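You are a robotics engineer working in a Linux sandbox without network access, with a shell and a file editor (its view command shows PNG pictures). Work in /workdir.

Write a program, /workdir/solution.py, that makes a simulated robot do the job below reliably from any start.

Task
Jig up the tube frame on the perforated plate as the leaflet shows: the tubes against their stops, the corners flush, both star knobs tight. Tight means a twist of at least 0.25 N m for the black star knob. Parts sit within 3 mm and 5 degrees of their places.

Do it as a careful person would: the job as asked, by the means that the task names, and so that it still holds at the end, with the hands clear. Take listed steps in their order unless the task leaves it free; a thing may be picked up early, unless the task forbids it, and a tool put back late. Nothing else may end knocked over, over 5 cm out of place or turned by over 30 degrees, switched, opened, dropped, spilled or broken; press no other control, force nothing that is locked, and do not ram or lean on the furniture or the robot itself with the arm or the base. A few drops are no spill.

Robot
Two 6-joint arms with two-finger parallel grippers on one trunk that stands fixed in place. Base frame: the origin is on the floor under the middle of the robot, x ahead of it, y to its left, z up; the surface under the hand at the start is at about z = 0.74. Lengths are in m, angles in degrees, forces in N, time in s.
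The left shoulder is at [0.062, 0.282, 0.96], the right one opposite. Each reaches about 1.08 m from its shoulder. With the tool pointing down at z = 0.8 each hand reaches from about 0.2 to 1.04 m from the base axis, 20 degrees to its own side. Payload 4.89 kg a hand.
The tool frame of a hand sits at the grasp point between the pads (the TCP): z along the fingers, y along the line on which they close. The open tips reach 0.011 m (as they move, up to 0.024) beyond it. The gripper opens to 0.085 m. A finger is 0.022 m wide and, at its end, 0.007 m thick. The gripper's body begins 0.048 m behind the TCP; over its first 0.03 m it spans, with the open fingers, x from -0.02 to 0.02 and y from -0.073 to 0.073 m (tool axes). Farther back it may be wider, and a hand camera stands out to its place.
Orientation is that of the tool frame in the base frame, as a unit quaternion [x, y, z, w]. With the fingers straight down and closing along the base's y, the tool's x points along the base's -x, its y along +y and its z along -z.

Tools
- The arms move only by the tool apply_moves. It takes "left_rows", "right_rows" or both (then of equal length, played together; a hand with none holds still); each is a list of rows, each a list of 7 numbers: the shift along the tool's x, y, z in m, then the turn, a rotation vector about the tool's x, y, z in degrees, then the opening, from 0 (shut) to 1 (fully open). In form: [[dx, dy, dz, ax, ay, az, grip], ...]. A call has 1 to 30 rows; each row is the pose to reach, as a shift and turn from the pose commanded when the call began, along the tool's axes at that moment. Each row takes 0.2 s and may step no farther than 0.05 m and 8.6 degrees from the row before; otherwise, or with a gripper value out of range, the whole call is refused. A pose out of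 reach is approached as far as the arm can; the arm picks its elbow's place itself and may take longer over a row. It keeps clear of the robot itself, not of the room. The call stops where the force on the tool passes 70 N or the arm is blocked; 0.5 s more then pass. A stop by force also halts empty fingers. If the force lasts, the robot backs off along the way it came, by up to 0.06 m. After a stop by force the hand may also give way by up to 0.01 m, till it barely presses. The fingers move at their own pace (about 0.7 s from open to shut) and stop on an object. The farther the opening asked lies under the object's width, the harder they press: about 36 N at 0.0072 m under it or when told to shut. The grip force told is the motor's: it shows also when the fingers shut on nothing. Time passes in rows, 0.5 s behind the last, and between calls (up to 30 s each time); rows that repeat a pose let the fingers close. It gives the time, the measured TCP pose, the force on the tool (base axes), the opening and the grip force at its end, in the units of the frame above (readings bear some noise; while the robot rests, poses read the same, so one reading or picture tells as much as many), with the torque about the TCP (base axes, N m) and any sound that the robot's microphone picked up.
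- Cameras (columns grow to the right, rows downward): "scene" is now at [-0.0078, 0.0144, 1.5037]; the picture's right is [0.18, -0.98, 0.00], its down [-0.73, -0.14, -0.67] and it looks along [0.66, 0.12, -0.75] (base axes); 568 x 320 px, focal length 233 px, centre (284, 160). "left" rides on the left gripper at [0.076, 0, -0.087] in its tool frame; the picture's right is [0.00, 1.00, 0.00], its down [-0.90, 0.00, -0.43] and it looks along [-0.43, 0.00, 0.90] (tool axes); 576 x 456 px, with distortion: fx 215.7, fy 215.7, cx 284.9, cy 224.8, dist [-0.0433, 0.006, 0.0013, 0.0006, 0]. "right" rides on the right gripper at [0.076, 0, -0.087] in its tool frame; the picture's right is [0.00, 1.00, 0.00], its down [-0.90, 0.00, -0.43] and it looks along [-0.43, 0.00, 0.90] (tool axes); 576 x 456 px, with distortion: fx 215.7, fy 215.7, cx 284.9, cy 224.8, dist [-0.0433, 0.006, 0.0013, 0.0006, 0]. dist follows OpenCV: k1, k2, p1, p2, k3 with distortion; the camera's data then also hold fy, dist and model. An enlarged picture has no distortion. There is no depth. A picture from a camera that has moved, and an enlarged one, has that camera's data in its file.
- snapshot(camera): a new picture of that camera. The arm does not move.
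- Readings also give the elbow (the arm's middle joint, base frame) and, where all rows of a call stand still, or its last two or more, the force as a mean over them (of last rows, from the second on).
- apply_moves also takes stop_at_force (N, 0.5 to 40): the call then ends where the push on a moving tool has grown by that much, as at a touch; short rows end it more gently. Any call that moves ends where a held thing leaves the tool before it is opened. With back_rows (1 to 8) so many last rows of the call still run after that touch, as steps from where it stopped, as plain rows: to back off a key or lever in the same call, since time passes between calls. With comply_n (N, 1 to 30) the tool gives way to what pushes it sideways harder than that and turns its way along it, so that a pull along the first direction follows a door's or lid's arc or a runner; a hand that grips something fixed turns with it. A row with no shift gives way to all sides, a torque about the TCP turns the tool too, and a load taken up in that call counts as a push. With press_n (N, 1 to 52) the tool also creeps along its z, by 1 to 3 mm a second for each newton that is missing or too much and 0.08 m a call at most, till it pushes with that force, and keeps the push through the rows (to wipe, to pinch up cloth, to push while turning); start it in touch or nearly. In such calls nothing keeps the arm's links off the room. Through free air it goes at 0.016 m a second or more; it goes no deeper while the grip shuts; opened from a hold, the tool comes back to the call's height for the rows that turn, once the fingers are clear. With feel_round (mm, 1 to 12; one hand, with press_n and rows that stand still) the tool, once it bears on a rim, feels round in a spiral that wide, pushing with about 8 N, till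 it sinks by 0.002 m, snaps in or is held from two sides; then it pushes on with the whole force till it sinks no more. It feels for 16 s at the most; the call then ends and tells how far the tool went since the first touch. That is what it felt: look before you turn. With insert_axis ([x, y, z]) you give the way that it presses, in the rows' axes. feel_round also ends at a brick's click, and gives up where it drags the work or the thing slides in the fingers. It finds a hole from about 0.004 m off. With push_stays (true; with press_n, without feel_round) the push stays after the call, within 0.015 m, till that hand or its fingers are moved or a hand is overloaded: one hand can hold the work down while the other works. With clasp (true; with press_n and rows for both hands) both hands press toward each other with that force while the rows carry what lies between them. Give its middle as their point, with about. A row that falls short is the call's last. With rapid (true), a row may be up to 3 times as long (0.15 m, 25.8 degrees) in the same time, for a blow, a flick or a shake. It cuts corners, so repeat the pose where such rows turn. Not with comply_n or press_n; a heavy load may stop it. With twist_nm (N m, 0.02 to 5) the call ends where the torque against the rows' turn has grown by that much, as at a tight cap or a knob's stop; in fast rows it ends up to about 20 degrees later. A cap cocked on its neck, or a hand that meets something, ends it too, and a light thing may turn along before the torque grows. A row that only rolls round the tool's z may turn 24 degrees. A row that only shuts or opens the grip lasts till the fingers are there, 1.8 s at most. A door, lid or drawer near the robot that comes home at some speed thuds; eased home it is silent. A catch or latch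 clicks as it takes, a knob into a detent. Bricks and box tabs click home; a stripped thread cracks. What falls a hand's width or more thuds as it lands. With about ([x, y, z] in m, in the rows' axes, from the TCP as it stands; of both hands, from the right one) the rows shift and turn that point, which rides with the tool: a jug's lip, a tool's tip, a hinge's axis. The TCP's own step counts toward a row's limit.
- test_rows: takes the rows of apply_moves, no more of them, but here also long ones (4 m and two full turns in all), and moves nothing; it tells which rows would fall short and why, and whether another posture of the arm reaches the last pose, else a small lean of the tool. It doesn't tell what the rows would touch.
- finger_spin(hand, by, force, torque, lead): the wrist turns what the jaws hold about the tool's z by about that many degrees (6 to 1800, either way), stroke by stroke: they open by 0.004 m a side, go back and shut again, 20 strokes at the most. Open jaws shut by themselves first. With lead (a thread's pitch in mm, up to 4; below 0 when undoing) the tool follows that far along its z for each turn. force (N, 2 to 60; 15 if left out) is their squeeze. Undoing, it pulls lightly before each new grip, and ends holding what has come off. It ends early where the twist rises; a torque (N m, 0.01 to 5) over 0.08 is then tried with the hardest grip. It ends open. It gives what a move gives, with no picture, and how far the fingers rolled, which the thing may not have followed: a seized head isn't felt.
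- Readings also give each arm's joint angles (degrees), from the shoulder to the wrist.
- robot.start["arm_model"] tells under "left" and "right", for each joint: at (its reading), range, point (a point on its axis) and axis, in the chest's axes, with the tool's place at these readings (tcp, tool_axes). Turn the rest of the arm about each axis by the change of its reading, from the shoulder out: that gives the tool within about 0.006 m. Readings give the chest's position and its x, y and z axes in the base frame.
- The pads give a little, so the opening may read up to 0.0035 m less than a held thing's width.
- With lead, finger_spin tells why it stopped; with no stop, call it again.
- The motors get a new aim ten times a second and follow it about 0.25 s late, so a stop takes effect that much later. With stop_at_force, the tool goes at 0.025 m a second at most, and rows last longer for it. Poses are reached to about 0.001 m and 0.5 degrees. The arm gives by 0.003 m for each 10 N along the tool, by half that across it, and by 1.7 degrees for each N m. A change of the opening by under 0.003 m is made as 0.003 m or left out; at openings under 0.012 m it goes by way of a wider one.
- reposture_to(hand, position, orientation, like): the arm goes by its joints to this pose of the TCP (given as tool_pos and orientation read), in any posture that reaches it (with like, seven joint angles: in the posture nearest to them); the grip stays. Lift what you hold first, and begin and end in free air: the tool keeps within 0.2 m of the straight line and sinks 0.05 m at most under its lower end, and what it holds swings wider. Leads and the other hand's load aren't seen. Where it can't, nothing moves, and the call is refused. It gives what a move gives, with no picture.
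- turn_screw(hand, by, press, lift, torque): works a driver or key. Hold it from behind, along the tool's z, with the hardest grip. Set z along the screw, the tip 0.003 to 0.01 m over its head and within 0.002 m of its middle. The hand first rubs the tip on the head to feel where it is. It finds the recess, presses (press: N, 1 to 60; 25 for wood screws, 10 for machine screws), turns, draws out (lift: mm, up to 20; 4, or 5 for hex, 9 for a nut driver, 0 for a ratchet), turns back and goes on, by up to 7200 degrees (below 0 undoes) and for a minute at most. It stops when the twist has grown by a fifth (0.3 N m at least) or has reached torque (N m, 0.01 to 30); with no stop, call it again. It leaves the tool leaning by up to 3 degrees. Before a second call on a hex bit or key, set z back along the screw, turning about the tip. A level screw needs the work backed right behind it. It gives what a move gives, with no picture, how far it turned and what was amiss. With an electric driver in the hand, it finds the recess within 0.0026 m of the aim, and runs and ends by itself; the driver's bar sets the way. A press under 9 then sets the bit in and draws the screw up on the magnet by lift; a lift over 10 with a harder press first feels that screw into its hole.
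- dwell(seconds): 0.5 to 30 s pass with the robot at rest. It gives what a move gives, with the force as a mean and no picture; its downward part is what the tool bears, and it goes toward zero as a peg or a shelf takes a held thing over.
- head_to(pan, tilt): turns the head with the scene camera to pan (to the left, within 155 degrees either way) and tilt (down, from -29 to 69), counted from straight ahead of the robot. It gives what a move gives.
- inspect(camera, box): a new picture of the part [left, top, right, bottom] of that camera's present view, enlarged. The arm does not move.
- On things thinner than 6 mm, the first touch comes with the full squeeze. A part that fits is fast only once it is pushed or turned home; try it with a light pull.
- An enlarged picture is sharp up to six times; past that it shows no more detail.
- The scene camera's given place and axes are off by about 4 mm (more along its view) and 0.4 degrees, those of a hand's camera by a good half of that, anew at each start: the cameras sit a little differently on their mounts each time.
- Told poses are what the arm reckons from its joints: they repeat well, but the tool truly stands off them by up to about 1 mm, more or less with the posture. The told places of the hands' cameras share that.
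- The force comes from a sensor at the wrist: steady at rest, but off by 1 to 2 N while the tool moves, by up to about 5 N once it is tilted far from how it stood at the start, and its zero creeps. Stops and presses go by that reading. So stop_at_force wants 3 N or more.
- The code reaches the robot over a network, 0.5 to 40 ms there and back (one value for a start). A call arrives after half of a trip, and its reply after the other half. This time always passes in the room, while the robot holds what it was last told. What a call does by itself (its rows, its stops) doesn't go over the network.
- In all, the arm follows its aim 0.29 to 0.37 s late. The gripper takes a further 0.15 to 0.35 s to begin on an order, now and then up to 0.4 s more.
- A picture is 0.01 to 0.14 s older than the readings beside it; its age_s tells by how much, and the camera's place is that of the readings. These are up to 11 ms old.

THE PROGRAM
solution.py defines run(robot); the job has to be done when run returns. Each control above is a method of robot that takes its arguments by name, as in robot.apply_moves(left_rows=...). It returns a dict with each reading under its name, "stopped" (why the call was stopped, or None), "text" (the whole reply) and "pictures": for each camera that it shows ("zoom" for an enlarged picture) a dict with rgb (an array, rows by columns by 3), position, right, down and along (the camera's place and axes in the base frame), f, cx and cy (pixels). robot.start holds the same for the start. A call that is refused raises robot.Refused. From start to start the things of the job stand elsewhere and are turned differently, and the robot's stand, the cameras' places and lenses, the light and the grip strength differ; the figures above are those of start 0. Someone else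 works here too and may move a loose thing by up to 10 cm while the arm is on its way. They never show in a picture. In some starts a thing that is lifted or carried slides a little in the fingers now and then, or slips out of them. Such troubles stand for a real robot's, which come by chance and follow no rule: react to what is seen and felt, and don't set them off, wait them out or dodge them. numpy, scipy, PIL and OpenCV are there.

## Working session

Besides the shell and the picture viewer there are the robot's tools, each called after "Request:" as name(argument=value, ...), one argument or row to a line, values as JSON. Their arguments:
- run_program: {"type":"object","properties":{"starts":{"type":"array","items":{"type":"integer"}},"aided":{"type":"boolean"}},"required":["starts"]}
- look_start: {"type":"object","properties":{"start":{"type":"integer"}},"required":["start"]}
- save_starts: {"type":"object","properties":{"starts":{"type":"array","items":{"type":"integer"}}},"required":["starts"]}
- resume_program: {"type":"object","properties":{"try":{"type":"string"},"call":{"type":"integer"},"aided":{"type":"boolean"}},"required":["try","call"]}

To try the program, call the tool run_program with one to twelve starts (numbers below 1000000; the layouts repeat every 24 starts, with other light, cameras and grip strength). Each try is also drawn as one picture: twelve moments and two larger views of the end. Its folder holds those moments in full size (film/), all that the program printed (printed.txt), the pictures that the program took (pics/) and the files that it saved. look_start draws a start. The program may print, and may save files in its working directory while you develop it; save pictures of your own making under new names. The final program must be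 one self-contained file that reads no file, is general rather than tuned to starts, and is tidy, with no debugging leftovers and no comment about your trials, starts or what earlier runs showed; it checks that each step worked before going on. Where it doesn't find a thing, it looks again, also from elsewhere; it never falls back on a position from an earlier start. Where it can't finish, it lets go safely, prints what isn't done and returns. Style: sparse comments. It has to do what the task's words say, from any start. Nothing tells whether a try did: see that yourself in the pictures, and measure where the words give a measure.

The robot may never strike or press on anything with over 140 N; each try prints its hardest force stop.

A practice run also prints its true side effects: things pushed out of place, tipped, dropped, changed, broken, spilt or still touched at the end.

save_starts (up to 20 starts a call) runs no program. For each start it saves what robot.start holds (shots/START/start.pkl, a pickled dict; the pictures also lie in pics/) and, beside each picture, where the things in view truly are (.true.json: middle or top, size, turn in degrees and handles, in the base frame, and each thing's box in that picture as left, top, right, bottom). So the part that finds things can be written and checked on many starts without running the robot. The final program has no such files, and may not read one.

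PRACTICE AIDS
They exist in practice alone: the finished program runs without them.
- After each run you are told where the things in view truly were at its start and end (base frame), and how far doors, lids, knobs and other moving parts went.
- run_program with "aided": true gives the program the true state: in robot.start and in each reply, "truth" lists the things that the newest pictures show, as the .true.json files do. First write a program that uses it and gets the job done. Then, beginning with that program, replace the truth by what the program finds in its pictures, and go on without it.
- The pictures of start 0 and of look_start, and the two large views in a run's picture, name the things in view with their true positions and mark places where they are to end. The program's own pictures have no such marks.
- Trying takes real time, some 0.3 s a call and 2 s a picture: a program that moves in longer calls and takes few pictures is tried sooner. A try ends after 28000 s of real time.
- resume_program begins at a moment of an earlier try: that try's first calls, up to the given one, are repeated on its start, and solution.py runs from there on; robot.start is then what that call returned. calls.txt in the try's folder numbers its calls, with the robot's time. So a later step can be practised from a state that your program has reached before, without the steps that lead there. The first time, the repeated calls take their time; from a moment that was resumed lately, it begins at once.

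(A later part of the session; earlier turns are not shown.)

```bash
cd /workdir && cat src/p5_planner.py
```

```text
# ---------------------------------------------------------------- planning

# Width across the grip, its height on the upright part, and the lowest place for the finger tips (mm).
GRIPS = {"stop": (25, 31, 23), "pin": (12, 34, 27.5), "ring": (28, 5.5, 1.5), "knob": (44, 20, 13.5),
         "long tube": (25, 15, 7), "short tube": (25, 15, 7), "cross plate": (40, 6, 1.8), "bar": (40, 7, 2.5)}
PAD = 11 * MM
SPARES = ((10 * MM, 0), (5 * MM, 1.5))  # room between the open fingers and the part, and its cost
AWKWARD = 9.0


@dataclass(eq=False)
class Grasp:
    held: Pose
    width: float
    slack: float
    opening: float
    cost: float
    makeshift: bool = False

    @property
    def hand(self):
        return np.concatenate([hand_points(self.opening), hand_points(self.width)[::3]])


@dataclass
class Transfer:
    arm: Arm
    part: Part
    pick: np.ndarray
    cost: float
    grasp: Grasp
    goal: Part
    place: np.ndarray

    @property
    def swept(self):
        return tool_pose(self.pick).to_world(self.grasp.hand)


@dataclass
class Slide:
    """Moves a part over the table by the shifts: pinched from this opening, or pressed on with shut fingers."""
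    arm: Arm
    part: Part
    pick: np.ndarray
    cost: float
    opening: float
    shifts: list
    goal: Part
    swept: np.ndarray


def grip_sites(kind, tilt):
    """Where a resting part can be pinched: width, height on its axis, lowest tip height, yaw and cost."""
    shape = SHAPES[kind]
    if tilt == 0:
        return [(*np.array(GRIPS[kind]) * MM, 0, 0)]
    sites = [(2 * r, (z0 + z1) / 2, 2 * MM, 0, 2 * (r < shape.radius)) for r, _, z0, z1 in shape.solids]
    if tilt == 90:
        sites.append((shape.height, shape.height / 2, 2 * MM, 90, 2))
        sites += [(*site[:3], site[3] + 180, site[4]) for site in sites]
    return sites


@cache
def grasps(kind, tilt, slack):
    """Ways to hold a resting part, the best first. Slack is how much wider it may be for lying askew."""
    part, found = Part.resting(kind, (0, 0), 0, tilt=tilt), []
    block = isinstance(part.shape, Block)
    leans = (0, 20, -20, 40, -40, 45, -45, -50) if tilt else (0, 12, -12, 20 if kind == "ring" else 24, 35)
    offsets = [x for x in range(-48, 49, 8) if abs(x) < part.shape.length / MM / 2 - 12] if block else (0, -5, 5, -8, 8)
    for (width, height, lowest, yaw, cost), lean, offset in product(grip_sites(kind, tilt), leans, offsets):
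        R = tool_pose(aim_at([0, 0, 0], yaw, lean)).R
        anchor = part.pose.to_world(height * UP) + offset * MM * (part.axis if block else R[:, 0])
        depth = min((anchor[2] - lowest - PAD * abs(R[2, 0])) / -R[2, 2], 9 * MM)
        held = Pose(anchor + (depth - tip_reach(width)) * R[:, 2], R).inverse() @ part.pose
        if depth > 0 and not part.shape.contains(held.to_local(hand_points(width + 2 * MM))).any():
            steep, shallow = abs(lean) / 10 + 2 * (lean > 30), 0 if block else max(3 - depth / MM, 0)
            cost += (0 if tilt else steep + shallow) + (offset / (30 if block else 5)) ** 2
            found += [Grasp(held, width, slack, width + slack + spare, cost + extra) for spare, extra in SPARES]
    return sorted(found, key=lambda grasp: grasp.cost)


def makeshift_grasps(part):
    """Any pinch on the part as it lies, with the pads on opposite sides of it. Skew fingers turn it square."""
    skin, found = part.skin(2 * MM) - part.middle, []
    offsets = np.arange(-3, 4) * max(6 * MM, part.shape.radius / 4)
    skews = (0,) if part.round or isinstance(part.shape, Block) else (0, 20, -20, 40, -40)
    for yaw, lean in product(part.bearing + np.arange(0, 90 if part.round else 360, 90), (0, 20, -20, 40, -40)):
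        frames = [tool_pose(aim_at(part.middle, yaw + skew, lean)) for skew in skews]
        x, y, z = np.moveaxis([skin @ frame.R for frame in frames], -1, 0)
        for offset, tip in product(offsets, np.arange(-18, 13, 3) * MM):
            inset = np.minimum(PAD - abs(x - offset), tip - z)
            inner, outer = inset[0] > 1.5 * MM, inset > -1.5 * MM
            if not inner.any() or np.ptp(y[0, outer[0]]) > np.ptp(y[0, inner]) + 0.5 * MM or tip - z.min() > 0.038:
                continue
            middle, width = (y[0, inner].min() + y[0, inner].max()) / 2, np.ptp(y[0, inner])
            left, right = (inner & (side * (y[0] - middle) > width / 2 - 0.5 * MM) for side in (1, -1))
            touches = np.c_[x[0], z[0]]
            if not 8 * MM < width < 0.06 or cdist(touches[left], touches[right]).min() > width / 4:
                continue
            bite = min(inset[0, left].max(), inset[0, right].max()) / MM
            lever = np.linalg.norm(touches[left | right].mean(0)) / max(10 * MM, part.shape.radius / 4)
            for k, frame in enumerate(frames):
                held = (frame @ Pose([offset, middle, tip - tip_reach(width)])).inverse() @ part.level
                span = round(2 * abs(y[k, outer[k]] - middle).max(initial=width / 2), 3)
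                cost = 2 + max(5 - bite, 0) + lever + abs(skews[k]) / 15 + abs(lean) / 40
                found += [Grasp(held, round(width, 3), 0, span + spare, cost + extra, True) for spare, extra in SPARES]
    return sorted(found, key=lambda grasp: grasp.cost)


def attitudes(kind, tilt):
    yaws = range(0, 360, 45) if tilt % 180 else (0, 90) if isinstance(SHAPES[kind], Block) else (0,)
    return [Part.resting(kind, (0, 0), TABLE, yaw, tilt) for yaw in yaws]


def hover(part):
    """The height over its grip from which the hand's camera takes in the whole part."""
    return max(0.06, part.shape.radius)


def clear_height(aims, body, solids, margin):
    """The lowest height at which the body (points in the tool frame) clears the solids at all the aims."""
    height = 0.0
    for aim in aims:
        points = tool_pose(at_height(aim, 0)).to_world(body)
        height = max(height, TABLE + margin - points[:, 2].min())
        for solid in solids:
            low = points[points[:, 2] + height < solid.top + margin]
            low = low[outside(solid, low) < margin]
            if len(low):
                height = solid.top + margin - low[:, 2].min()
    return height


def swept(points, shifts):
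    """The points as they pass through the shifts, one after the other."""
    legs = [np.linspace(a, b, int(np.ceil(apart(a, b) / 0.01)) + 1) for a, b in zip([0 * UP, *shifts], shifts)]
    return np.concatenate([points + shift for shift in np.concatenate(legs)])


def cheapest(actions, enough=2.0):
    best = None
    for action in filter(None, actions):
        if best is None or action.cost < best.cost:
            best = action
        if best.cost < enough:
            break
    return best


class Planner:
    """Finds the next thing to do with one loose part."""

    def __init__(self, bench, arms, part):
        self.bench, self.arms, self.part = bench, arms, part
        self.solids = bench.solids(but=part)
        self.aim, self.makeshifts, self.way_out = cache(self.aim), cache(self.makeshifts), cache(bench.way_out)

    def risk(self, aim, points, under=False):
        """The cost of bringing the hand's points there: for tight room and for having missed there before."""
        gap = min(clearance(points, self.solids, under), 6 * (points[:, 2].min() - TABLE)) / MM
        misses = sum(apart(aim, miss) < 6 * MM and abs(wrap(aim[3] - miss[3], 180)) < 25 for miss in self.bench.misses)
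        return max(7 - gap, 0) ** 2 / 8 + AWKWARD * misses if gap > 0.5 else np.inf

    def aim(self, arm, grasp, part):
        """The cost and aim of the best way to hold the part, where it is, with this grasp."""
        pose, spins = part.level, (0, 180)
        if part.round:
            pose, spins = Pose(pose.p, self.bench.plate.R @ rot_y(part.tilt)), np.arange(0, 360, 7.5)
        easy, options = arm.easy_yaw(pose.p), []
        for spin in spins:
            tool = pose @ Pose([0, 0, 0], rot_z(spin)) @ grasp.held.inverse()
            if abs(tool.R[2, 1]) < 0.1 and tool.R[2, 2] < -0.6 and (aim := aim_of(tool, easy))[4] < 46:
                stretch = max(apart(aim, arm.points[0]) - 0.8, 0)
                options.append((((aim[3] - easy) / 130) ** 2 + 4 * stretch, aim))
        best, hand = (np.inf, None), grasp.hand
        for cost, aim in sorted(options, key=lambda option: option[0]):
            if cost < best[0] and arm.near(aim):
                cost += self.risk(aim, swept(tool_pose(aim).to_world(hand), [self.way_out(part)]))
                if cost < best[0] and arm.reaches(aim, raised(aim, hover(part) + 0.04)):
                    best = (cost, aim)
        return best

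    def makeshifts(self):
        """The best of the makeshift grasps that there is room for."""
        def fits(grasp):
            return any(np.isfinite(self.aim(arm, grasp, self.part)[0]) for arm in self.arms)

        return list(islice(filter(fits, makeshift_grasps(self.part)), 40))

    def scrapes(self, part, shifts):
        """Whether the part would run into something on its way through the shifts."""
        least = min(clearance(self.part.skin(), self.solids, under=True), 0) - 0.5 * MM
        return clearance(swept(part.skin(), shifts), self.solids, under=True) < least

    def transfer(self, part, goal, makeshift=False):
        rolled = abs(part.pose.R[2, 1]) * part.shape.height if isinstance(part.shape, Block) else 0
        if self.way_out(part).any() and self.scrapes(part, [self.way_out(part)]):
            return None
        best, options = None, self.makeshifts() if makeshift else grasps(part.kind, part.tilt, round(rolled, 3))
        for grasp, (rank, arm) in product(options, enumerate(self.arms)):
            cost, limit = grasp.cost + 0.4 * rank, best.cost if best else np.inf
            if cost < limit:
                pick_cost, pick = self.aim(arm, grasp, part)
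                if cost + pick_cost < limit:
                    place_cost, place = self.aim(arm, grasp, goal)
                    if cost + pick_cost + place_cost < limit:
                        best = Transfer(arm, part, pick, cost + pick_cost + place_cost, grasp, goal, place)
        return best

    def roomy(self, part):
        skin = part.skin(0.02)
        return min(self.bench.inland(skin).min(), *(outside(solid, skin).min() for solid in self.solids)) > 0.02

    def rests(self, part, attitudes, most):
        """The part put down in these attitudes on so many roomy spots of the table, the nearest spots first."""
        spots = self.bench.bare
        room = np.min([outside(solid, spots) for solid in self.solids], 0)
        effort = (np.linalg.norm(spots - part.middle, axis=1) + 2 * np.maximum(spots[:, 0] - 0.75, 0)
                  + 6 * np.maximum(0.13 - self.bench.inland(spots), 0) - 2 * np.minimum(room, 0.1))
        effort[room < ROOM] = np.inf
        while most and np.isfinite(effort).any():
            spot = spots[effort.argmin()]
            rests = [rest.shifted([*(spot - rest.middle)[:2], TABLE - rest.heights()[0]]) for rest in attitudes]
            rests = list(filter(self.roomy, rests))
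            effort[np.linalg.norm(spots - spot, axis=1) < (0.09 if rests else 0.025)] = np.inf
            most -= bool(rests)
            yield from rests

    def plucks(self):
        """Ways to take the part into the open by a makeshift grasp, turned toward an attitude in which it rests."""
        part = self.part
        askew = np.clip(from_vertical(part.settled(TABLE).axis) - from_vertical(part.axis), -45, 45)
        turned = [part.turned(rot_z(yaw) @ rot_y(pitch) @ rot_z(-part.bearing) @ part.pose.R)
                  for pitch, yaw in product((askew, 0), range(0, 360, 45))]
        return (self.transfer(part, rest, makeshift=True) for rest in self.rests(part, turned, 12))

    def to_table(self, part, tilt):
        return cheapest(self.transfer(part, rest) for rest in self.rests(part, attitudes(part.kind, tilt), 5))

    def advance(self, part, goal):
        """Take an upright part to its goal, and turn any other a quarter turn toward upright."""
        return self.to_table(part, max(part.tilt - 90, 0)) if part.tilt else self.transfer(part, goal)

    def leading_on(self, transfers, goal):
        """The first of the transfers to the table after which the part can advance."""
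        for first in filter(None, transfers):
            then = self.advance(first.goal.settled(TABLE), goal)
            if then and then.cost < AWKWARD:
                return replace(first, cost=first.cost + then.cost + 3)
        return None

    def relay(self, part, goal):
        rests = self.rests(part, attitudes(part.kind, part.tilt), 25)
        return self.leading_on((self.transfer(part, rest) for rest in rests), goal)

    def slide(self, slides, goal):
        """A good one of the slides that scrape nothing and leave the part where it can advance."""
        def fits(slide):
            middle, slab = slide.goal.middle, self.bench.slab
            room = self.bench.inland(middle) if middle[2] < PLATE_TOP else -outside(slab, middle)
            free = room > 0.025 and not self.way_out(slide.goal).any()
            return free and not self.scrapes(slide.goal.shifted(-slide.shifts[-1]), slide.shifts)

        def followed_up(slide):
            then = self.advance(slide.goal, goal) or self.relay(slide.goal, goal)
            return then and replace(slide, cost=slide.cost / 2 + then.cost + 1)

        return cheapest(map(followed_up, islice(filter(fits, slides), 24)), AWKWARD)

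    def drags(self):
        """Ways to slide a low, flat part with the shut fingers pressing on its top."""
        part, skin = self.part, self.part.skin()
        low, top = part.heights()
        if part.tilt % 180 or top - low > 28 * MM or abs(low - np.array([TABLE, RACK_TOP, PLATE_TOP])).min() > 3 * MM:
            return
        crown = skin[skin[:, 2] > top - 0.5 * MM].mean(0)
        # A leaning hand reaches farther, but its tips must keep out of holes.
        hollow = not part.shape.contains(part.pose.to_local(crown - UP * MM))
        touches = [*product((0, 8, 18), (0, 90), [0]), (9 * hollow, 0, 35)]
        for distance, angle in product((0.025, 0.05, 0.08, 0.12), (90, -90, 0, 180, 45, -45, 135, -135)):
            way, drags = rot_z(part.bearing + angle)[:, 0], []
            for arm, (lead, yaw, lean) in product(self.arms, touches):
                easy, shift = arm.easy_yaw(crown), way * distance
                pick = aim_at(crown + lead * MM * way, easy + wrap(heading(way) + yaw - easy, 180), lean)
                pick = shifted(pick, -tool_pose(pick).R @ [PAD * np.sign(lean), 0, tip_reach(0)])
                hand = swept(tool_pose(pick).to_world(hand_points(0.0)), [shift])
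                cost = lead / 4 + lean / 7 + self.risk(pick, hand)
                if np.isfinite(cost) and arm.reaches(pick, shifted(pick, shift), raised(pick, hover(part))):
                    drags.append(Slide(arm, part, pick, cost, 0.0, [shift], part.shifted(shift), hand))
            yield from filter(None, [cheapest(drags, 0)])

    def pinches(self, out, beyond):
        """Slides with no way yet: the fingers lean in under the plate's edge, close along it and square the part."""
        part = self.part
        square = part.turned(rot_z(wrap(heading(out) - part.bearing, 90)) @ part.pose.R)
        width, span = (round(np.ptp(p.skin() @ np.cross(UP, out)), 3) for p in (square, part))
        opening = max(width, span) + 12 * MM
        for arm, lean, side, inward in product(self.arms, (0, 15, 30, 40), (1, -1), (0, 6 * MM)) if span < 0.06 else ():
            sin, cos = np.sin(np.radians(lean)), np.cos(np.radians(lean))
            height = max(1.5 * MM + PAD * sin, 4 * MM)
            nearest = (PAD + 3 * MM - (PLATE_UNDERSIDE - TABLE - height) * sin) / cos
            tip = np.r_[(part.middle + out * max(nearest - beyond, -inward))[:2], TABLE + height]
            easy = arm.easy_yaw(tip)
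            pick = aim_at(tip, easy + wrap(heading(side * out) - easy), -side * lean)
            across, _, along = tool_pose(pick).to_local(part.middle)
            off = max(abs(across) - PAD + 4 * MM, along + 3 * MM, 0)
            pick = shifted(pick, -tip_reach(width) * tool_pose(pick).R[:, 2])
            if off < 10 * MM and arm.reaches(pick, backed(pick)):
                hand = tool_pose(pick).to_world(np.concatenate([hand_points(opening), hand_points(width)]))
                cost = off / (2 * MM) + lean / 50 + self.risk(pick, hand, under=True)
                yield Slide(arm, part, pick, cost, opening, [], square, hand[hand[:, 2] < STUD_TOP + 0.02])

    def draws(self):
        """Ways to pinch a part at or under the plate's edge and draw it into the open."""
        slab, middle = self.bench.slab, self.part.middle
        local = slab.foot.to_local(middle)[:2]
        beyond = abs(local) - slab[1:3]
        for k in np.argsort(-beyond) if beyond.max() < 0.03 and middle[2] < PLATE_UNDERSIDE else ():
            out = slab.foot.R[:, k] * np.sign(local[k])
            pinches = sorted((p for p in self.pinches(out, beyond[k]) if np.isfinite(p.cost)), key=lambda p: p.cost)
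            ways = product(pinches[:4], np.arange(0, 0.2, 0.02), (1, -1), (0.05 - beyond[k], 0))
            for pinch, distance, side, outward in ways:
                aside = side * distance * np.cross(UP, out)
                shifts = [aside, aside + outward * out]
                end, path = shifted(pinch.pick, shifts[1]), swept(pinch.swept, shifts)
                cost = max(pinch.cost, self.risk(end, path, under=True), self.risk(end, pinch.swept + shifts[1]))
                if np.isfinite(cost) and pinch.arm.reaches(end, backed(end)):
                    yield replace(pinch, cost=cost, shifts=shifts, goal=pinch.goal.shifted(shifts[1]), swept=path)

    def detours(self, goal):
        yield self.relay(self.part, goal)
        yield self.slide(self.draws(), goal)
        yield self.slide(self.drags(), goal)
        yield self.leading_on(self.plucks(), goal)

    def make_room(self, goal):
        """Move away the loose part that is most in the way."""
        alone = copy.copy(self.bench)
        alone.loose, others = [self.part], [part for part in self.bench.loose if part is not self.part]
        planner = Planner(alone, self.arms, self.part)
        then = cheapest(chain([planner.advance(self.part, goal)], planner.detours(goal)), AWKWARD)
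        if then and others:
            other = min(others, key=lambda part: clearance(then.swept, part.solids()))
            planner = Planner(self.bench, self.arms, other)
            for place in (self.part, then.goal):
                planner.solids.append(Solid(Pose(place.middle), place.shape.radius + 0.06, None, TABLE - 0.01))
            if clearance(then.swept, other.solids()) < 5 * MM and (first := planner.to_table(other, other.tilt)):
                return replace(first, cost=first.cost + then.cost + 4)
        return None


def next_action(bench, arms, goal):
    """The next transfer or slide toward the goal, or None. Parts that lie on other things are taken down first."""
    for part in sorted(filter(perched, bench.loose), key=lambda part: -part.middle[2]):
        planner = Planner(bench, arms, part)
        usual = [planner.to_table(part, tilt) for tilt in sorted({max(part.tilt - 90, 0), part.tilt})]
        onward = (planner.advance(part, goal) for _ in range(part.kind == goal.kind))
        if action := cheapest(chain([cheapest(usual)], onward, islice(filter(None, planner.plucks()), 4)), AWKWARD):
            return action
    parts = sorted(bench.loose, key=lambda part: (part.tilt, apart(part.middle, goal.middle)))
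    planners = [Planner(bench, arms, part) for part in parts if part.kind == goal.kind]
    best = cheapest(planner.advance(planner.part, goal) for planner in planners)
    detours = (detour for planner in planners for detour in planner.detours(goal))
    return cheapest(chain([best], detours, (planner.make_room(goal) for planner in planners)), AWKWARD)
```

```bash
cd /workdir && sed -n 1,290p src/p6_job.py
```

```text
# ---------------------------------------------------------------- the job

WIDE = [108, 0, 468, 285]
LOOKOUT = 1.05
NUDGES = (0, -0.025, 0.025, -0.05, -0.012, 0.012)
THREAD = 9 * MM
SEATED = 3.5 * MM


def steps():
    """The leaflet's steps: kind, name of the place, and the part's pose in the plate's frame."""
    def at(kind, names, z):
        return [(kind, name, Pose(hole(name) + UP * z * MM)) for name in names]

    return (at("stop", ("B1", "F1", "A3", "G3", "B5", "F5"), -18) + at("pin", ("D2", "D4"), -18)
            + [("long tube", name, Pose([x * MM, 0, 0], rot_z(90))) for name, x in (("B5-F5", 75), ("B1-F1", -75))]
            + [("short tube", name, Pose([0, y * MM, 0])) for name, y in (("A3", 125), ("G3", -125))]
            + at("cross plate", ("D3",), 8) + at("bar", STUDS, 25) + at("ring", STUDS, 37) + at("knob", STUDS, 55))


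class Surprise(Exception):
    """Things are not as they were last seen."""


class Unfinished(Exception):
    """The job can't go on."""


def aligned(aim, held, goal):
    """The aim, near this one, that brings a held part (its pose in the tool frame) to the goal."""
    aim, tool = aim.copy(), tool_pose(aim)
    part = tool @ held
    aim[4] -= np.degrees(np.arcsin(np.cross(part.R[:, 2], goal.pose.R[:, 2]) @ tool.R[:, 1]))
    if isinstance(goal.shape, Block):
        aim[3] += wrap(goal.pose.yaw - part.yaw, 180)
    aim[:3] = goal.pose.p - tool_pose(aim).R @ held.p
    return aim


def around(part, margin):
    skin = part.skin(0.02)
    return np.concatenate([skin + shift for shift in circle(margin, 0, count=8)[0]])


def fit_held(view, load):
    """Two readings of the held part's pose in the tool frame, as gripped and as slid; the likelier comes first."""
    tool, shape = view.tool, load.shape
    pose, pivot = tool @ load.pose, tool.to_world(UP * 0.015)
    across = tool.R[:, 1]
    along = np.cross(across, UP)
    motions = np.array([shift_along(along), shift_along(across), turn_about(UP), shift_along(UP), turn_about(across)])
    doubt = [3, 1, 20 if load.kind == "knob" else 0.5, 3, 5]
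    steady, agree = refine([view], shape, pose, motions[:3], doubt[:3], pivot, held=True, reaches=(5, 3, 2, 1.5))
    poses = [moved(pose, motions[4:], [pitch], pivot) for pitch in (0, -2, 2, -5, 5, -9, 9, -14, 14, -20, 20)]
    ends_show = (abs(view.outline(shape, pose, held=True)[3][:, 0]) < 0.7).sum() >= 10
    slid = search([view], shape, poses, (along, UP), (10 * MM * ends_show, 10 * MM), held=True)[0]
    slid, slid_agree = refine([view], shape, slid, motions, doubt, pivot, held=True)
    # Parts slide downward, so any other shift needs stronger evidence.
    odd = abs((slid.p - pose.p) @ along) + 2 * max(slid.p[2] - pose.p[2], 0)
    poses = (slid, steady) if slid_agree > agree + 0.14 + 0.02 * odd / MM else (steady, slid)
    return [tool.inverse() @ pose for pose in poses]


def between(aims):
    """Closely spaced aims on the straight lines through these."""
    path = []
    for a, b in zip(aims, aims[1:]):
        count = int(max(apart(a, b) / 0.015, apart(a[3:], b[3:]) / 6)) + 2
        path += [a + share * (b - a) for share in np.linspace(0, 1, count)]
    return path


Route = namedtuple("Route", "cost way height")


def ways(start, end):
    """The aims on the way to the end: straight there, with no lean on the way, or round a corner."""
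    yield [end]
    yield [np.r_[start[:4], 0], np.r_[end[:4], 0], end]
    aside = unit(np.cross(UP, (end - start)[:3]))
    for distance, side, share in product((0.06, 0.12, 0.2), (1, -1), (0.3, 0.7)):
        yield [shifted(start + share * (end - start), side * distance * aside), end]


class Job:
    def __init__(self, robot):
        self.robot = robot
        self.arms = [Arm(robot, side) for side in ("right", "left")]
        self.bench = None
        self.grasp = self.load = None
        self.goals, self.doubtful, self.tight = [], [], []

    @property
    def arm(self):
        return self.arms[0]

    # -------- moving

    def go(self, *aims, **options):
        stopped = self.arm.move(*aims, **options)
        if stopped:
            raise Surprise(stopped)

    def feel(self, aim, force=8):
        """Go gently straight above the aim and on to it. Gives the reason if the hand was stopped."""
        return self.arm.move(at_height(aim, self.arm.aim[2]), aim, step=4 * MM, stop_at_force=force)

    def travel(self, aim, above=0.0, opening=None):
        """Rise, cross over within reach and as low as is clear, and come to a clear height over the aim."""
        arm, margin = self.arm, 12 * MM
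        openings = {arm.opening, arm.opening if opening is None else opening}
        body = np.concatenate([hand_points(round(min(w, FULL_OPENING), 3)) for w in openings])
        if self.load:
            body = np.concatenate([body, self.load.skin()])
        solids = self.bench.solids() if self.bench else []
        end = max(clear_height([aim], body, solids, margin), aim[2] + above)

        def route(way):
            path = between([arm.aim, *way])
            sag = 0.1 * self.load.shape.radius if self.load and len(path) > 2 else 0
            height = clear_height(path, body, solids, margin) + sag
            beyond = sum(not arm.reaches(at_height(a, max(height, end))) for a in path[1::2])
            lofty = max(height - max(end, arm.aim[2], STUD_TOP + 0.07), 0) if self.load else 0
            return Route(beyond + lofty + 0.02 * (len(way) > 1), way, height)

        _, way, cross = cheapest(map(route, ways(arm.aim, aim)), 0.03)
        step = 0.035 if self.load else 0.047
        if cross > arm.aim[2] + 2 * MM:
            self.go(at_height(arm.aim, cross), step=step, settle=0)
        if opening is not None:
            arm.set_opening(opening)
        if cross > end + 2 * MM or len(way) > 1:
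            self.go(*(at_height(a, max(cross, end)) for a in way), step=step, settle=0)
        self.go(at_height(aim, end), step=step, settle=2)

    def park(self):
        self.travel(aim_at([0.42, self.arm.sign * 0.62, LOOKOUT]), opening=FULL_OPENING)

    def use(self, arm):
        if arm is not self.arm:
            self.park()
            self.arms.reverse()

    def use_for(self, part):
        """Work with the arm that gets best over the part, the present one if it will do. Gives its aim there."""
        point = part.middle + UP * (hover(part) + 0.02)
        aims = {arm: arm.nearest(aim_at(point, arm.easy_yaw(point))) for arm in self.arms}
        self.use(min(aims, key=lambda arm: apart(aims[arm], point)))
        return aims[self.arm]

    def look_from(self, point, yaw=0, lean=0, at=None):
        """A picture, wide or of these points, with the hand at the point or as near to there as it gets."""
        arm = self.arm
        aim = aim_at([max(point[0], 0.38), arm.sign * max(arm.sign * point[1], -0.25), point[2]], yaw, lean)
        self.travel(arm.nearest(aim), opening=FULL_OPENING)
        return arm.look(box=WIDE) if at is None else arm.look(at)

    # -------- looking

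    def find_bench(self):
        pictures = self.robot.start["pictures"]
        views = [View(pictures["scene"])] + [View(pictures[arm.side], None, arm.tool, arm.opening) for arm in self.arms]
        plate = find_plate(views)
        self.use(self.arms[1])
        for pan, tilt in ((0, 45), (25, 50), (-25, 50), (0, 60)):
            if plate is None:
                self.park()
                self.robot.head_to(pan=pan, tilt=tilt)
                plate = find_plate([View(self.robot.snapshot(camera="scene")["pictures"]["scene"])])
        if plate is None:
            raise Unfinished("the plate is not in sight")
        self.bench = Bench(plate)

    def calibrate(self):
        views, sign = [], self.arm.sign
        for x, y, z, yaw in ((-0.03, 0.06, 0.2, 0), (-0.05, -0.01, 0.15, -65), (-0.06, 0.06, 0.15, 55),
                             (-0.08, 0, 0.25, -30), (-0.05, 0.1, 0.25, 30)):
            views.append(self.look_from(self.bench.plate.p + [x, sign * y, z], sign * yaw))
            found = calibrate(views, self.bench.plate) if len(views) >= 3 else None
            if found:
                self.arm.mount, self.bench.plate = found
                return
        raise Unfinished("the plate's holes can't be made out")

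    def look_round(self, nudge=0.0):
        """Pictures of the whole table, from both hands."""
        views = []
        for arm in list(self.arms):
            self.use(arm)
            if arm.mount is None:
                self.calibrate()
            middle = (0, 0.02) if arm.side == "left" else (0.19, 0.02)
            for x, y in np.array([middle, (0, 0.24), (0.22, 0.26), (0.22, 0.48), (0, 0.48)]) + nudge:
                views.append(self.look_from([*(self.bench.plate.p[:2] + [x, arm.sign * y]), LOOKOUT]))
        return views

    def take_stock(self):
        views = self.look_round()
        self.bench.take_stock(views)
        self.search(views)

    def study(self, guesses):
        """Look at a spot from four sides. Gives the stray part that lies there, or None."""
        spot = guesses[0].middle
        self.use(self.arms[int(self.arm.sign * spot[1] < -0.1)])
        points = np.concatenate([around(guess, 0.08) for guess in guesses])
        views = [self.look_from([spot[0] + x, spot[1] + y, LOOKOUT - 0.08], at=points)
                 for x, y in ((0.03, 0.12), (0.1, 0), (0.03, -0.12), (-0.06, 0))]
        return self.bench.stray(views, guesses)

    def peek(self, side, kinds):
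        """Look in under the plate's edge on one side for parts of these kinds."""
        plate = self.bench.plate
        self.use(self.arms[int(self.arm.sign != side)])
        points = plate.to_world([[x, side * 0.155, z] for x in (-0.15, 0.15) for z in (-0.07, 0.01)])
        stations = plate.to_world([[x, side * 0.27, 0.055] for x in (-0.09, 0, 0.09)])
        views = [self.look_from(station, -90 * side, 45, points) for station in stations]
        for kind in kinds:
            guesses = self.bench.under_edge(views, kind, side)
            self.bench.loose += filter(None, [self.bench.stray(views, guesses)])

    def look_again(self, nudge):
        """Keep the loose parts that are still where they were, and search for the others."""
        bench = self.bench
        self.empty_hand()
        self.arm.move(at_height(self.arm.aim, max(self.arm.aim[2], LOOKOUT - 0.1)))
        views = self.look_round(nudge)
        bench.loose = [part for part in bench.loose if bench.still_there(views, part)]
        self.search(views)
        self.doubtful = [part for part in bench.placed if isinstance(part.shape, Block)]

    def search(self, views):
        bench = self.bench
        guesses = best_first(guess for kind in COUNTS if bench.missing(kind) for guess in bench.suspects(views, kind))
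        for _ in range(4 + 2 * sum(map(bench.missing, COUNTS))):
            if guesses:
                near = [guess for guess in guesses if apart(guess.middle, guesses[0].middle) < 0.04]
                bench.loose += filter(None, [self.study(near[:6])])
                guesses = [guess for guess in guesses if guess not in near and bench.missing(guess.kind)]
        for side in (1, -1):
            if kinds := list(filter(bench.missing, ("stop", "pin", "ring", "knob"))):
                self.peek(side, kinds)

    def plate_near(self, view, point):
        """The plate's pose by the holes in this view, true at the point; None if too few of them show."""
        bodies = [part.skin(0.02) for part in self.bench.placed]
        if self.load:
            bodies.append(view.tool.to_world(self.load.skin(0.02)))
        view, shape = view.without(bodies), SHAPES["plate"]
        if len(view.outline(shape, self.bench.plate)[0]) < 50:
            return None
        pose = search([view], shape, [self.bench.plate], np.eye(3)[:2], (5 * MM, 5 * MM))[0]
        pose, agree = refine([view], shape, pose, SLIDE_AND_TURN, (5, 5, 0.5), point)
        return pose if agree > 0.3 else None

    def as_seen(self, view, part):
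        """Where the arm that took the view reckons a place on the plate to be."""
        plate = self.plate_near(view, part.pose.p)
        if plate is None:
            raise Surprise("the plate's holes don't show")
        return replace(part, pose=plate @ self.bench.plate.inverse() @ part.pose)

    def look_at(self, part):
        """Update a loose part from close by. Gives the shift from the bench's places to this arm's."""
        view = self.arm.look(around(part, 0.06))
        seen = confirmed(self.bench.clear_view(view, part), part, 6 * MM)
        if seen is None:
            raise Surprise(f"the {part.kind} is no longer there")
        plate = self.plate_near(view, seen.middle) if outside(self.bench.slab, seen.middle) < 0.06 else None
        shift = plate.to_world(self.bench.plate.to_local(seen.middle)) - seen.middle if plate else np.zeros(3)
        part.pose = seen.pose.shifted(-shift)
        return shift

    # -------- handling

    def holding(self):
        return -4 * MM < self.arm.opening - self.grasp.width < 2.5 * MM + self.grasp.slack

    def take(self, plan):
        """Pick the part up. Gives the plan as it stands after a close look, or None if it no longer works."""
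        arm, part, misses = self.arm, plan.part, self.bench.misses
        misses.append(plan.pick)
        self.travel(plan.pick, hover(part), plan.grasp.opening)
        shift = self.look_at(part)
        misses.pop()
        plan = Planner(self.bench, [arm], part).transfer(part, plan.goal, plan.grasp.makeshift)
        if plan is None:
            return None
```

```bash
cd /workdir && sed -n 290,530p src/p6_job.py
```

```text
            return None
        pick, self.grasp = shifted(plan.pick, shift), plan.grasp
        misses.append(plan.pick)
        self.travel(pick, opening=plan.grasp.opening)
        if self.feel(pick, 6) and arm.aim[2] > pick[2] + 2 * MM:
            raise Surprise(f"something is in the way of the {part.kind}")
        arm.fingers_to(0)
        pose, out = part.level if isinstance(part.shape, Block) else part.pose, self.bench.way_out(part)
        load = Part(part.kind, arm.tool.inverse() @ pose.shifted(shift))
        if not self.holding() or out.any() and arm.move(shifted(arm.aim, out), step=4 * MM, stop_at_force=15):
            arm.fingers_to(max(plan.grasp.opening, arm.opening + 8 * MM))
            raise Surprise(f"the {part.kind} was missed")
        self.load = load
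        misses.pop()
        self.bench.loose.remove(part)
        return plan

    def insert(self, aim, overshoot=4 * MM):
        """Lower the load to the aim, feeling round for the way in if it catches. Tells whether it got there."""
        arm = self.arm
        for last in (False, True):
            self.feel(raised(aim, -overshoot))
            if not self.holding():
                raise Surprise(f"the {self.load.kind} slipped out")
            if arm.aim[2] < aim[2] + SEATED or last:
                return arm.aim[2] < aim[2] + SEATED
            arm.press_down(np.zeros((3, 6)), feel_round=4)
            aim = at_height(arm.aim, aim[2])

    def lay_tube(self, aim, goal):
        """Lower a tube a little short of its stops, bring it against them and set it down."""
        arm, long = self.arm, goal.kind == "long tube"
        outward = unit((goal.pose.p - self.bench.plate.p) * [1, 1, 0])
        slack, height = (2.7 * MM, 12 * MM) if long else (1.8 * MM, 6 * MM)
        if not self.insert(shifted(raised(aim, height), -slack * outward), overshoot=0):
            return False
        arm.move(shifted(arm.aim, (slack + 2 * MM) * outward), step=MM, stop_at_force=5)
        # Nothing guides a long tube lengthwise, so the hand's drift that way is taken out.
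        drift = (arm.aim - aim)[:3] @ goal.axis if long else 0
        self.feel(at_height(shifted(arm.aim, -drift * goal.axis), aim[2] - 4 * MM), 10)
        return arm.aim[2] < aim[2] + SEATED

    def release(self):
        self.load = None
        self.arm.fingers_to(self.grasp.opening)

    def set_down(self, aim, rest):
        """Put the load on the table."""
        self.travel(aim)
        aim = aligned(aim, fit_held(self.arm.look(box=WIDE), self.load)[0], rest)
        self.feel(raised(aim, -10 * MM), 5)
        self.release()
        self.bench.loose.append(rest.settled(TABLE))

    def fit_in(self, aim, goal):
        """Put the load in its place in the jig."""
        gripped = self.load
        for reading in (0, 1, 0):
            self.travel(aim)
            if not self.holding():
                raise Surprise(f"the {goal.kind} slipped out")
            view = self.arm.look(box=WIDE)
            self.load = Part(goal.kind, fit_held(view, gripped)[reading])
            target = self.as_seen(view, goal)
            aim = aligned(aim, self.load.pose, target)
            self.go(at_height(aim, self.arm.aim[2]), settle=2)
            if self.lay_tube(aim, target) if "tube" in goal.kind else self.insert(aim):
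                self.release()
                self.bench.placed.append(goal)
                return
        self.load = gripped
        raise Surprise(f"the {goal.kind} won't go in")

    def drag(self, plan):
        arm, part, shift = self.arm, plan.part, plan.shifts[0]
        self.travel(plan.pick, hover(part), 0.04)
        before = part.middle
        pick = shifted(plan.pick, self.look_at(part) + part.middle - before)
        self.travel(pick, opening=0.0)
        self.feel(raised(pick, -4 * MM), 5)
        if abs(arm.aim[2] - pick[2]) > 3 * MM:
            raise Surprise(f"the {part.kind} was missed")
        count = int(np.linalg.norm(shift) / (5 * MM)) + 1
        shares = np.clip(np.arange(-2, count + 2) / count, 0, 1)
        arm.press_down(np.outer(shares, np.r_[arm.tool.R.T @ shift, 0, 0, 0]))
        part.pose = part.pose.shifted((arm.aim - pick)[:3] * [1, 1, 0])

    def draw(self, plan):
        arm, part = self.arm, plan.part
        self.travel(backed(plan.pick), opening=plan.opening)
        if self.feel(backed(plan.pick)):
            raise Surprise(f"something is in the way of the {part.kind}")
        arm.move(plan.pick, step=4 * MM, stop_at_force=8)
        arm.fingers_to(0)
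        start, caught = arm.aim, arm.opening > 6 * MM
        if caught:
            arm.move(*(shifted(start, shift) for shift in plan.shifts), step=5 * MM, stop_at_force=15)
        part.pose = plan.goal.pose.shifted((arm.aim - start)[:3] * [1, 1, 0] - plan.shifts[-1])
        arm.fingers_to(plan.opening)
        arm.move(backed(arm.aim), step=5 * MM, stop_at_force=15)
        if not caught:
            raise Surprise(f"the {part.kind} was missed")

    def check(self, goal, aim):
        """Look at a placed part from the aim; if it is off its place, it counts as loose again."""
        self.travel(aim)
        view = self.arm.look(around(goal, 0.07))
        target = self.as_seen(view, goal)
        seen = confirmed(view, target, 5 * MM)
        turned = abs(wrap(seen.pose.yaw - target.pose.yaw, 180)) if seen and isinstance(goal.shape, Block) else 0
        if seen and apart(seen.middle, target.middle) < 2.3 * MM and turned < 3:
            return
        self.bench.placed.remove(goal)
        if seen is None:
            raise Surprise(f"the {goal.kind} is not in its place")
        self.bench.loose.append(replace(seen, pose=goal.pose @ target.pose.inverse() @ seen.pose))

    def empty_hand(self):
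        """Put down whatever the hand still holds, on a roomy spot or else right below."""
        if self.load is None:
            return
        arm = self.arm
        arm.play(np.zeros((4, 6)))
        if self.holding():
            part = Part(self.load.kind, arm.tool @ self.load.pose)
            planner = Planner(self.bench, [arm], part)
            for rest in planner.rests(part, attitudes(part.kind, part.tilt), 40):
                _, aim = planner.aim(arm, self.grasp, rest)
                if aim is not None:
                    with suppress(Surprise):
                        return self.set_down(aim, rest)
                    break
        if self.holding():
            self.feel(at_height(arm.aim, TABLE), 5)
        self.release()

    def step_toward(self, goal):
        """Do one thing toward getting a part to its goal."""
        plan = next_action(self.bench, self.arms, goal)
        if plan is None:
            raise Surprise(f"no {goal.kind} is within reach")
        self.use(plan.arm)
        try:
            if isinstance(plan, Slide):
                self.bench.misses.append(plan.pick)
                return self.draw(plan) if plan.opening else self.drag(plan)
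            taken = self.take(plan)
        except Surprise:
            self.bench.loose = [part for part in self.bench.loose if part is not plan.part]
            raise
        if taken and taken.goal is goal:
            self.fit_in(taken.place, goal)
            self.check(goal, raised(self.arm.aim, hover(goal)))
        elif taken:
            self.set_down(taken.place, taken.goal)

    def tighten(self, knob):
        """Screw the knob down in strokes, till it bears a slow twist from a fresh grip."""
        width, _, lowest = np.array(GRIPS["knob"]) * MM
        opening, top = width + 12 * MM, knob.pose.p + UP * (lowest + tip_reach(width))
        self.use_for(knob)
        arm = self.arm
        start = aim_at(top, arm.easy_yaw(top) + 150)
        self.travel(aim_at(top, arm.easy_yaw(top)), 0.05, opening)
        start[:2] = self.as_seen(arm.look(box=WIDE), knob).pose.p[:2]
        turned, snug = 0.0, 0
        for _ in range(18):
            arm.roll(arm.aim[3] - start[3] if not snug else -60)
            aim = raised(start, -min(turned / 360 * THREAD_PITCH, THREAD))
            aim[3] = arm.aim[3]
            self.feel(aim)
            arm.fingers_to(0)
            if abs(arm.opening - width) > 4 * MM:
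                arm.fingers_to(opening)
                self.bench.placed.remove(knob)
                raise Surprise("a knob is not on its stud")
            before = arm.aim[3]
            if snug:
                stopped = arm.roll(40, step=3, twist_nm=0.38)["stopped"]
            else:
                stopped = arm.roll(300, sink=THREAD_PITCH * 300 / 360, step=18, twist_nm=0.15)["stopped"]
            turned += before - arm.aim[3]
            snug = snug + 1 if stopped or abs(arm.torque[2]) > 0.3 else 0
            arm.fingers_to(opening)
            if snug == 3:
                self.tight.append(knob)
                return
        raise Unfinished("a knob would not get tight")

    def done(self, goal):
        return goal in (self.tight if goal.kind == "knob" else self.bench.placed)

    def proceed(self, goal):
        bench = self.bench
        if self.doubtful and not any(map(perched, bench.loose)):
            part = self.doubtful.pop(0)
            if part in bench.placed and not bench.covered(part):
                self.check(part, self.use_for(part))
        elif goal in bench.placed:
            self.tighten(goal)
        else:
            self.step_toward(goal)

    def work(self):
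        self.find_bench()
        self.take_stock()
        self.goals = [Part(kind, self.bench.plate @ pose) for kind, _, pose in steps()]
        tries, surprises = Counter(), 0
        while goal := next((goal for goal in self.goals if not self.done(goal)), None):
            tries[goal] += 1
            if tries[goal] > 30 or surprises > len(NUDGES):
                raise Unfinished(f"a {goal.kind} could not be put in place")
            try:
                if surprises:
                    self.look_again(NUDGES[surprises - 1])
                self.proceed(goal)
                surprises = 0
            except Surprise as surprise:
                print(f"{surprise}; looking again")
                surprises += 1

    def stand_clear(self):
        self.empty_hand()
        self.park()


def run(robot):
    job = Job(robot)
    for stage in (job.work, job.stand_clear):
        try:
            stage()
        except (Unfinished, Surprise, robot.Refused) as trouble:
            print(f"Stopped: {trouble}")
    left = [f"{kind} at {name}" for (kind, name, _), goal in zip_longest(steps(), job.goals)
            if not (goal and job.done(goal))]
    print("Not done: " + ", ".join(left) if left else "The frame is jigged up and both knobs are tight.")
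```

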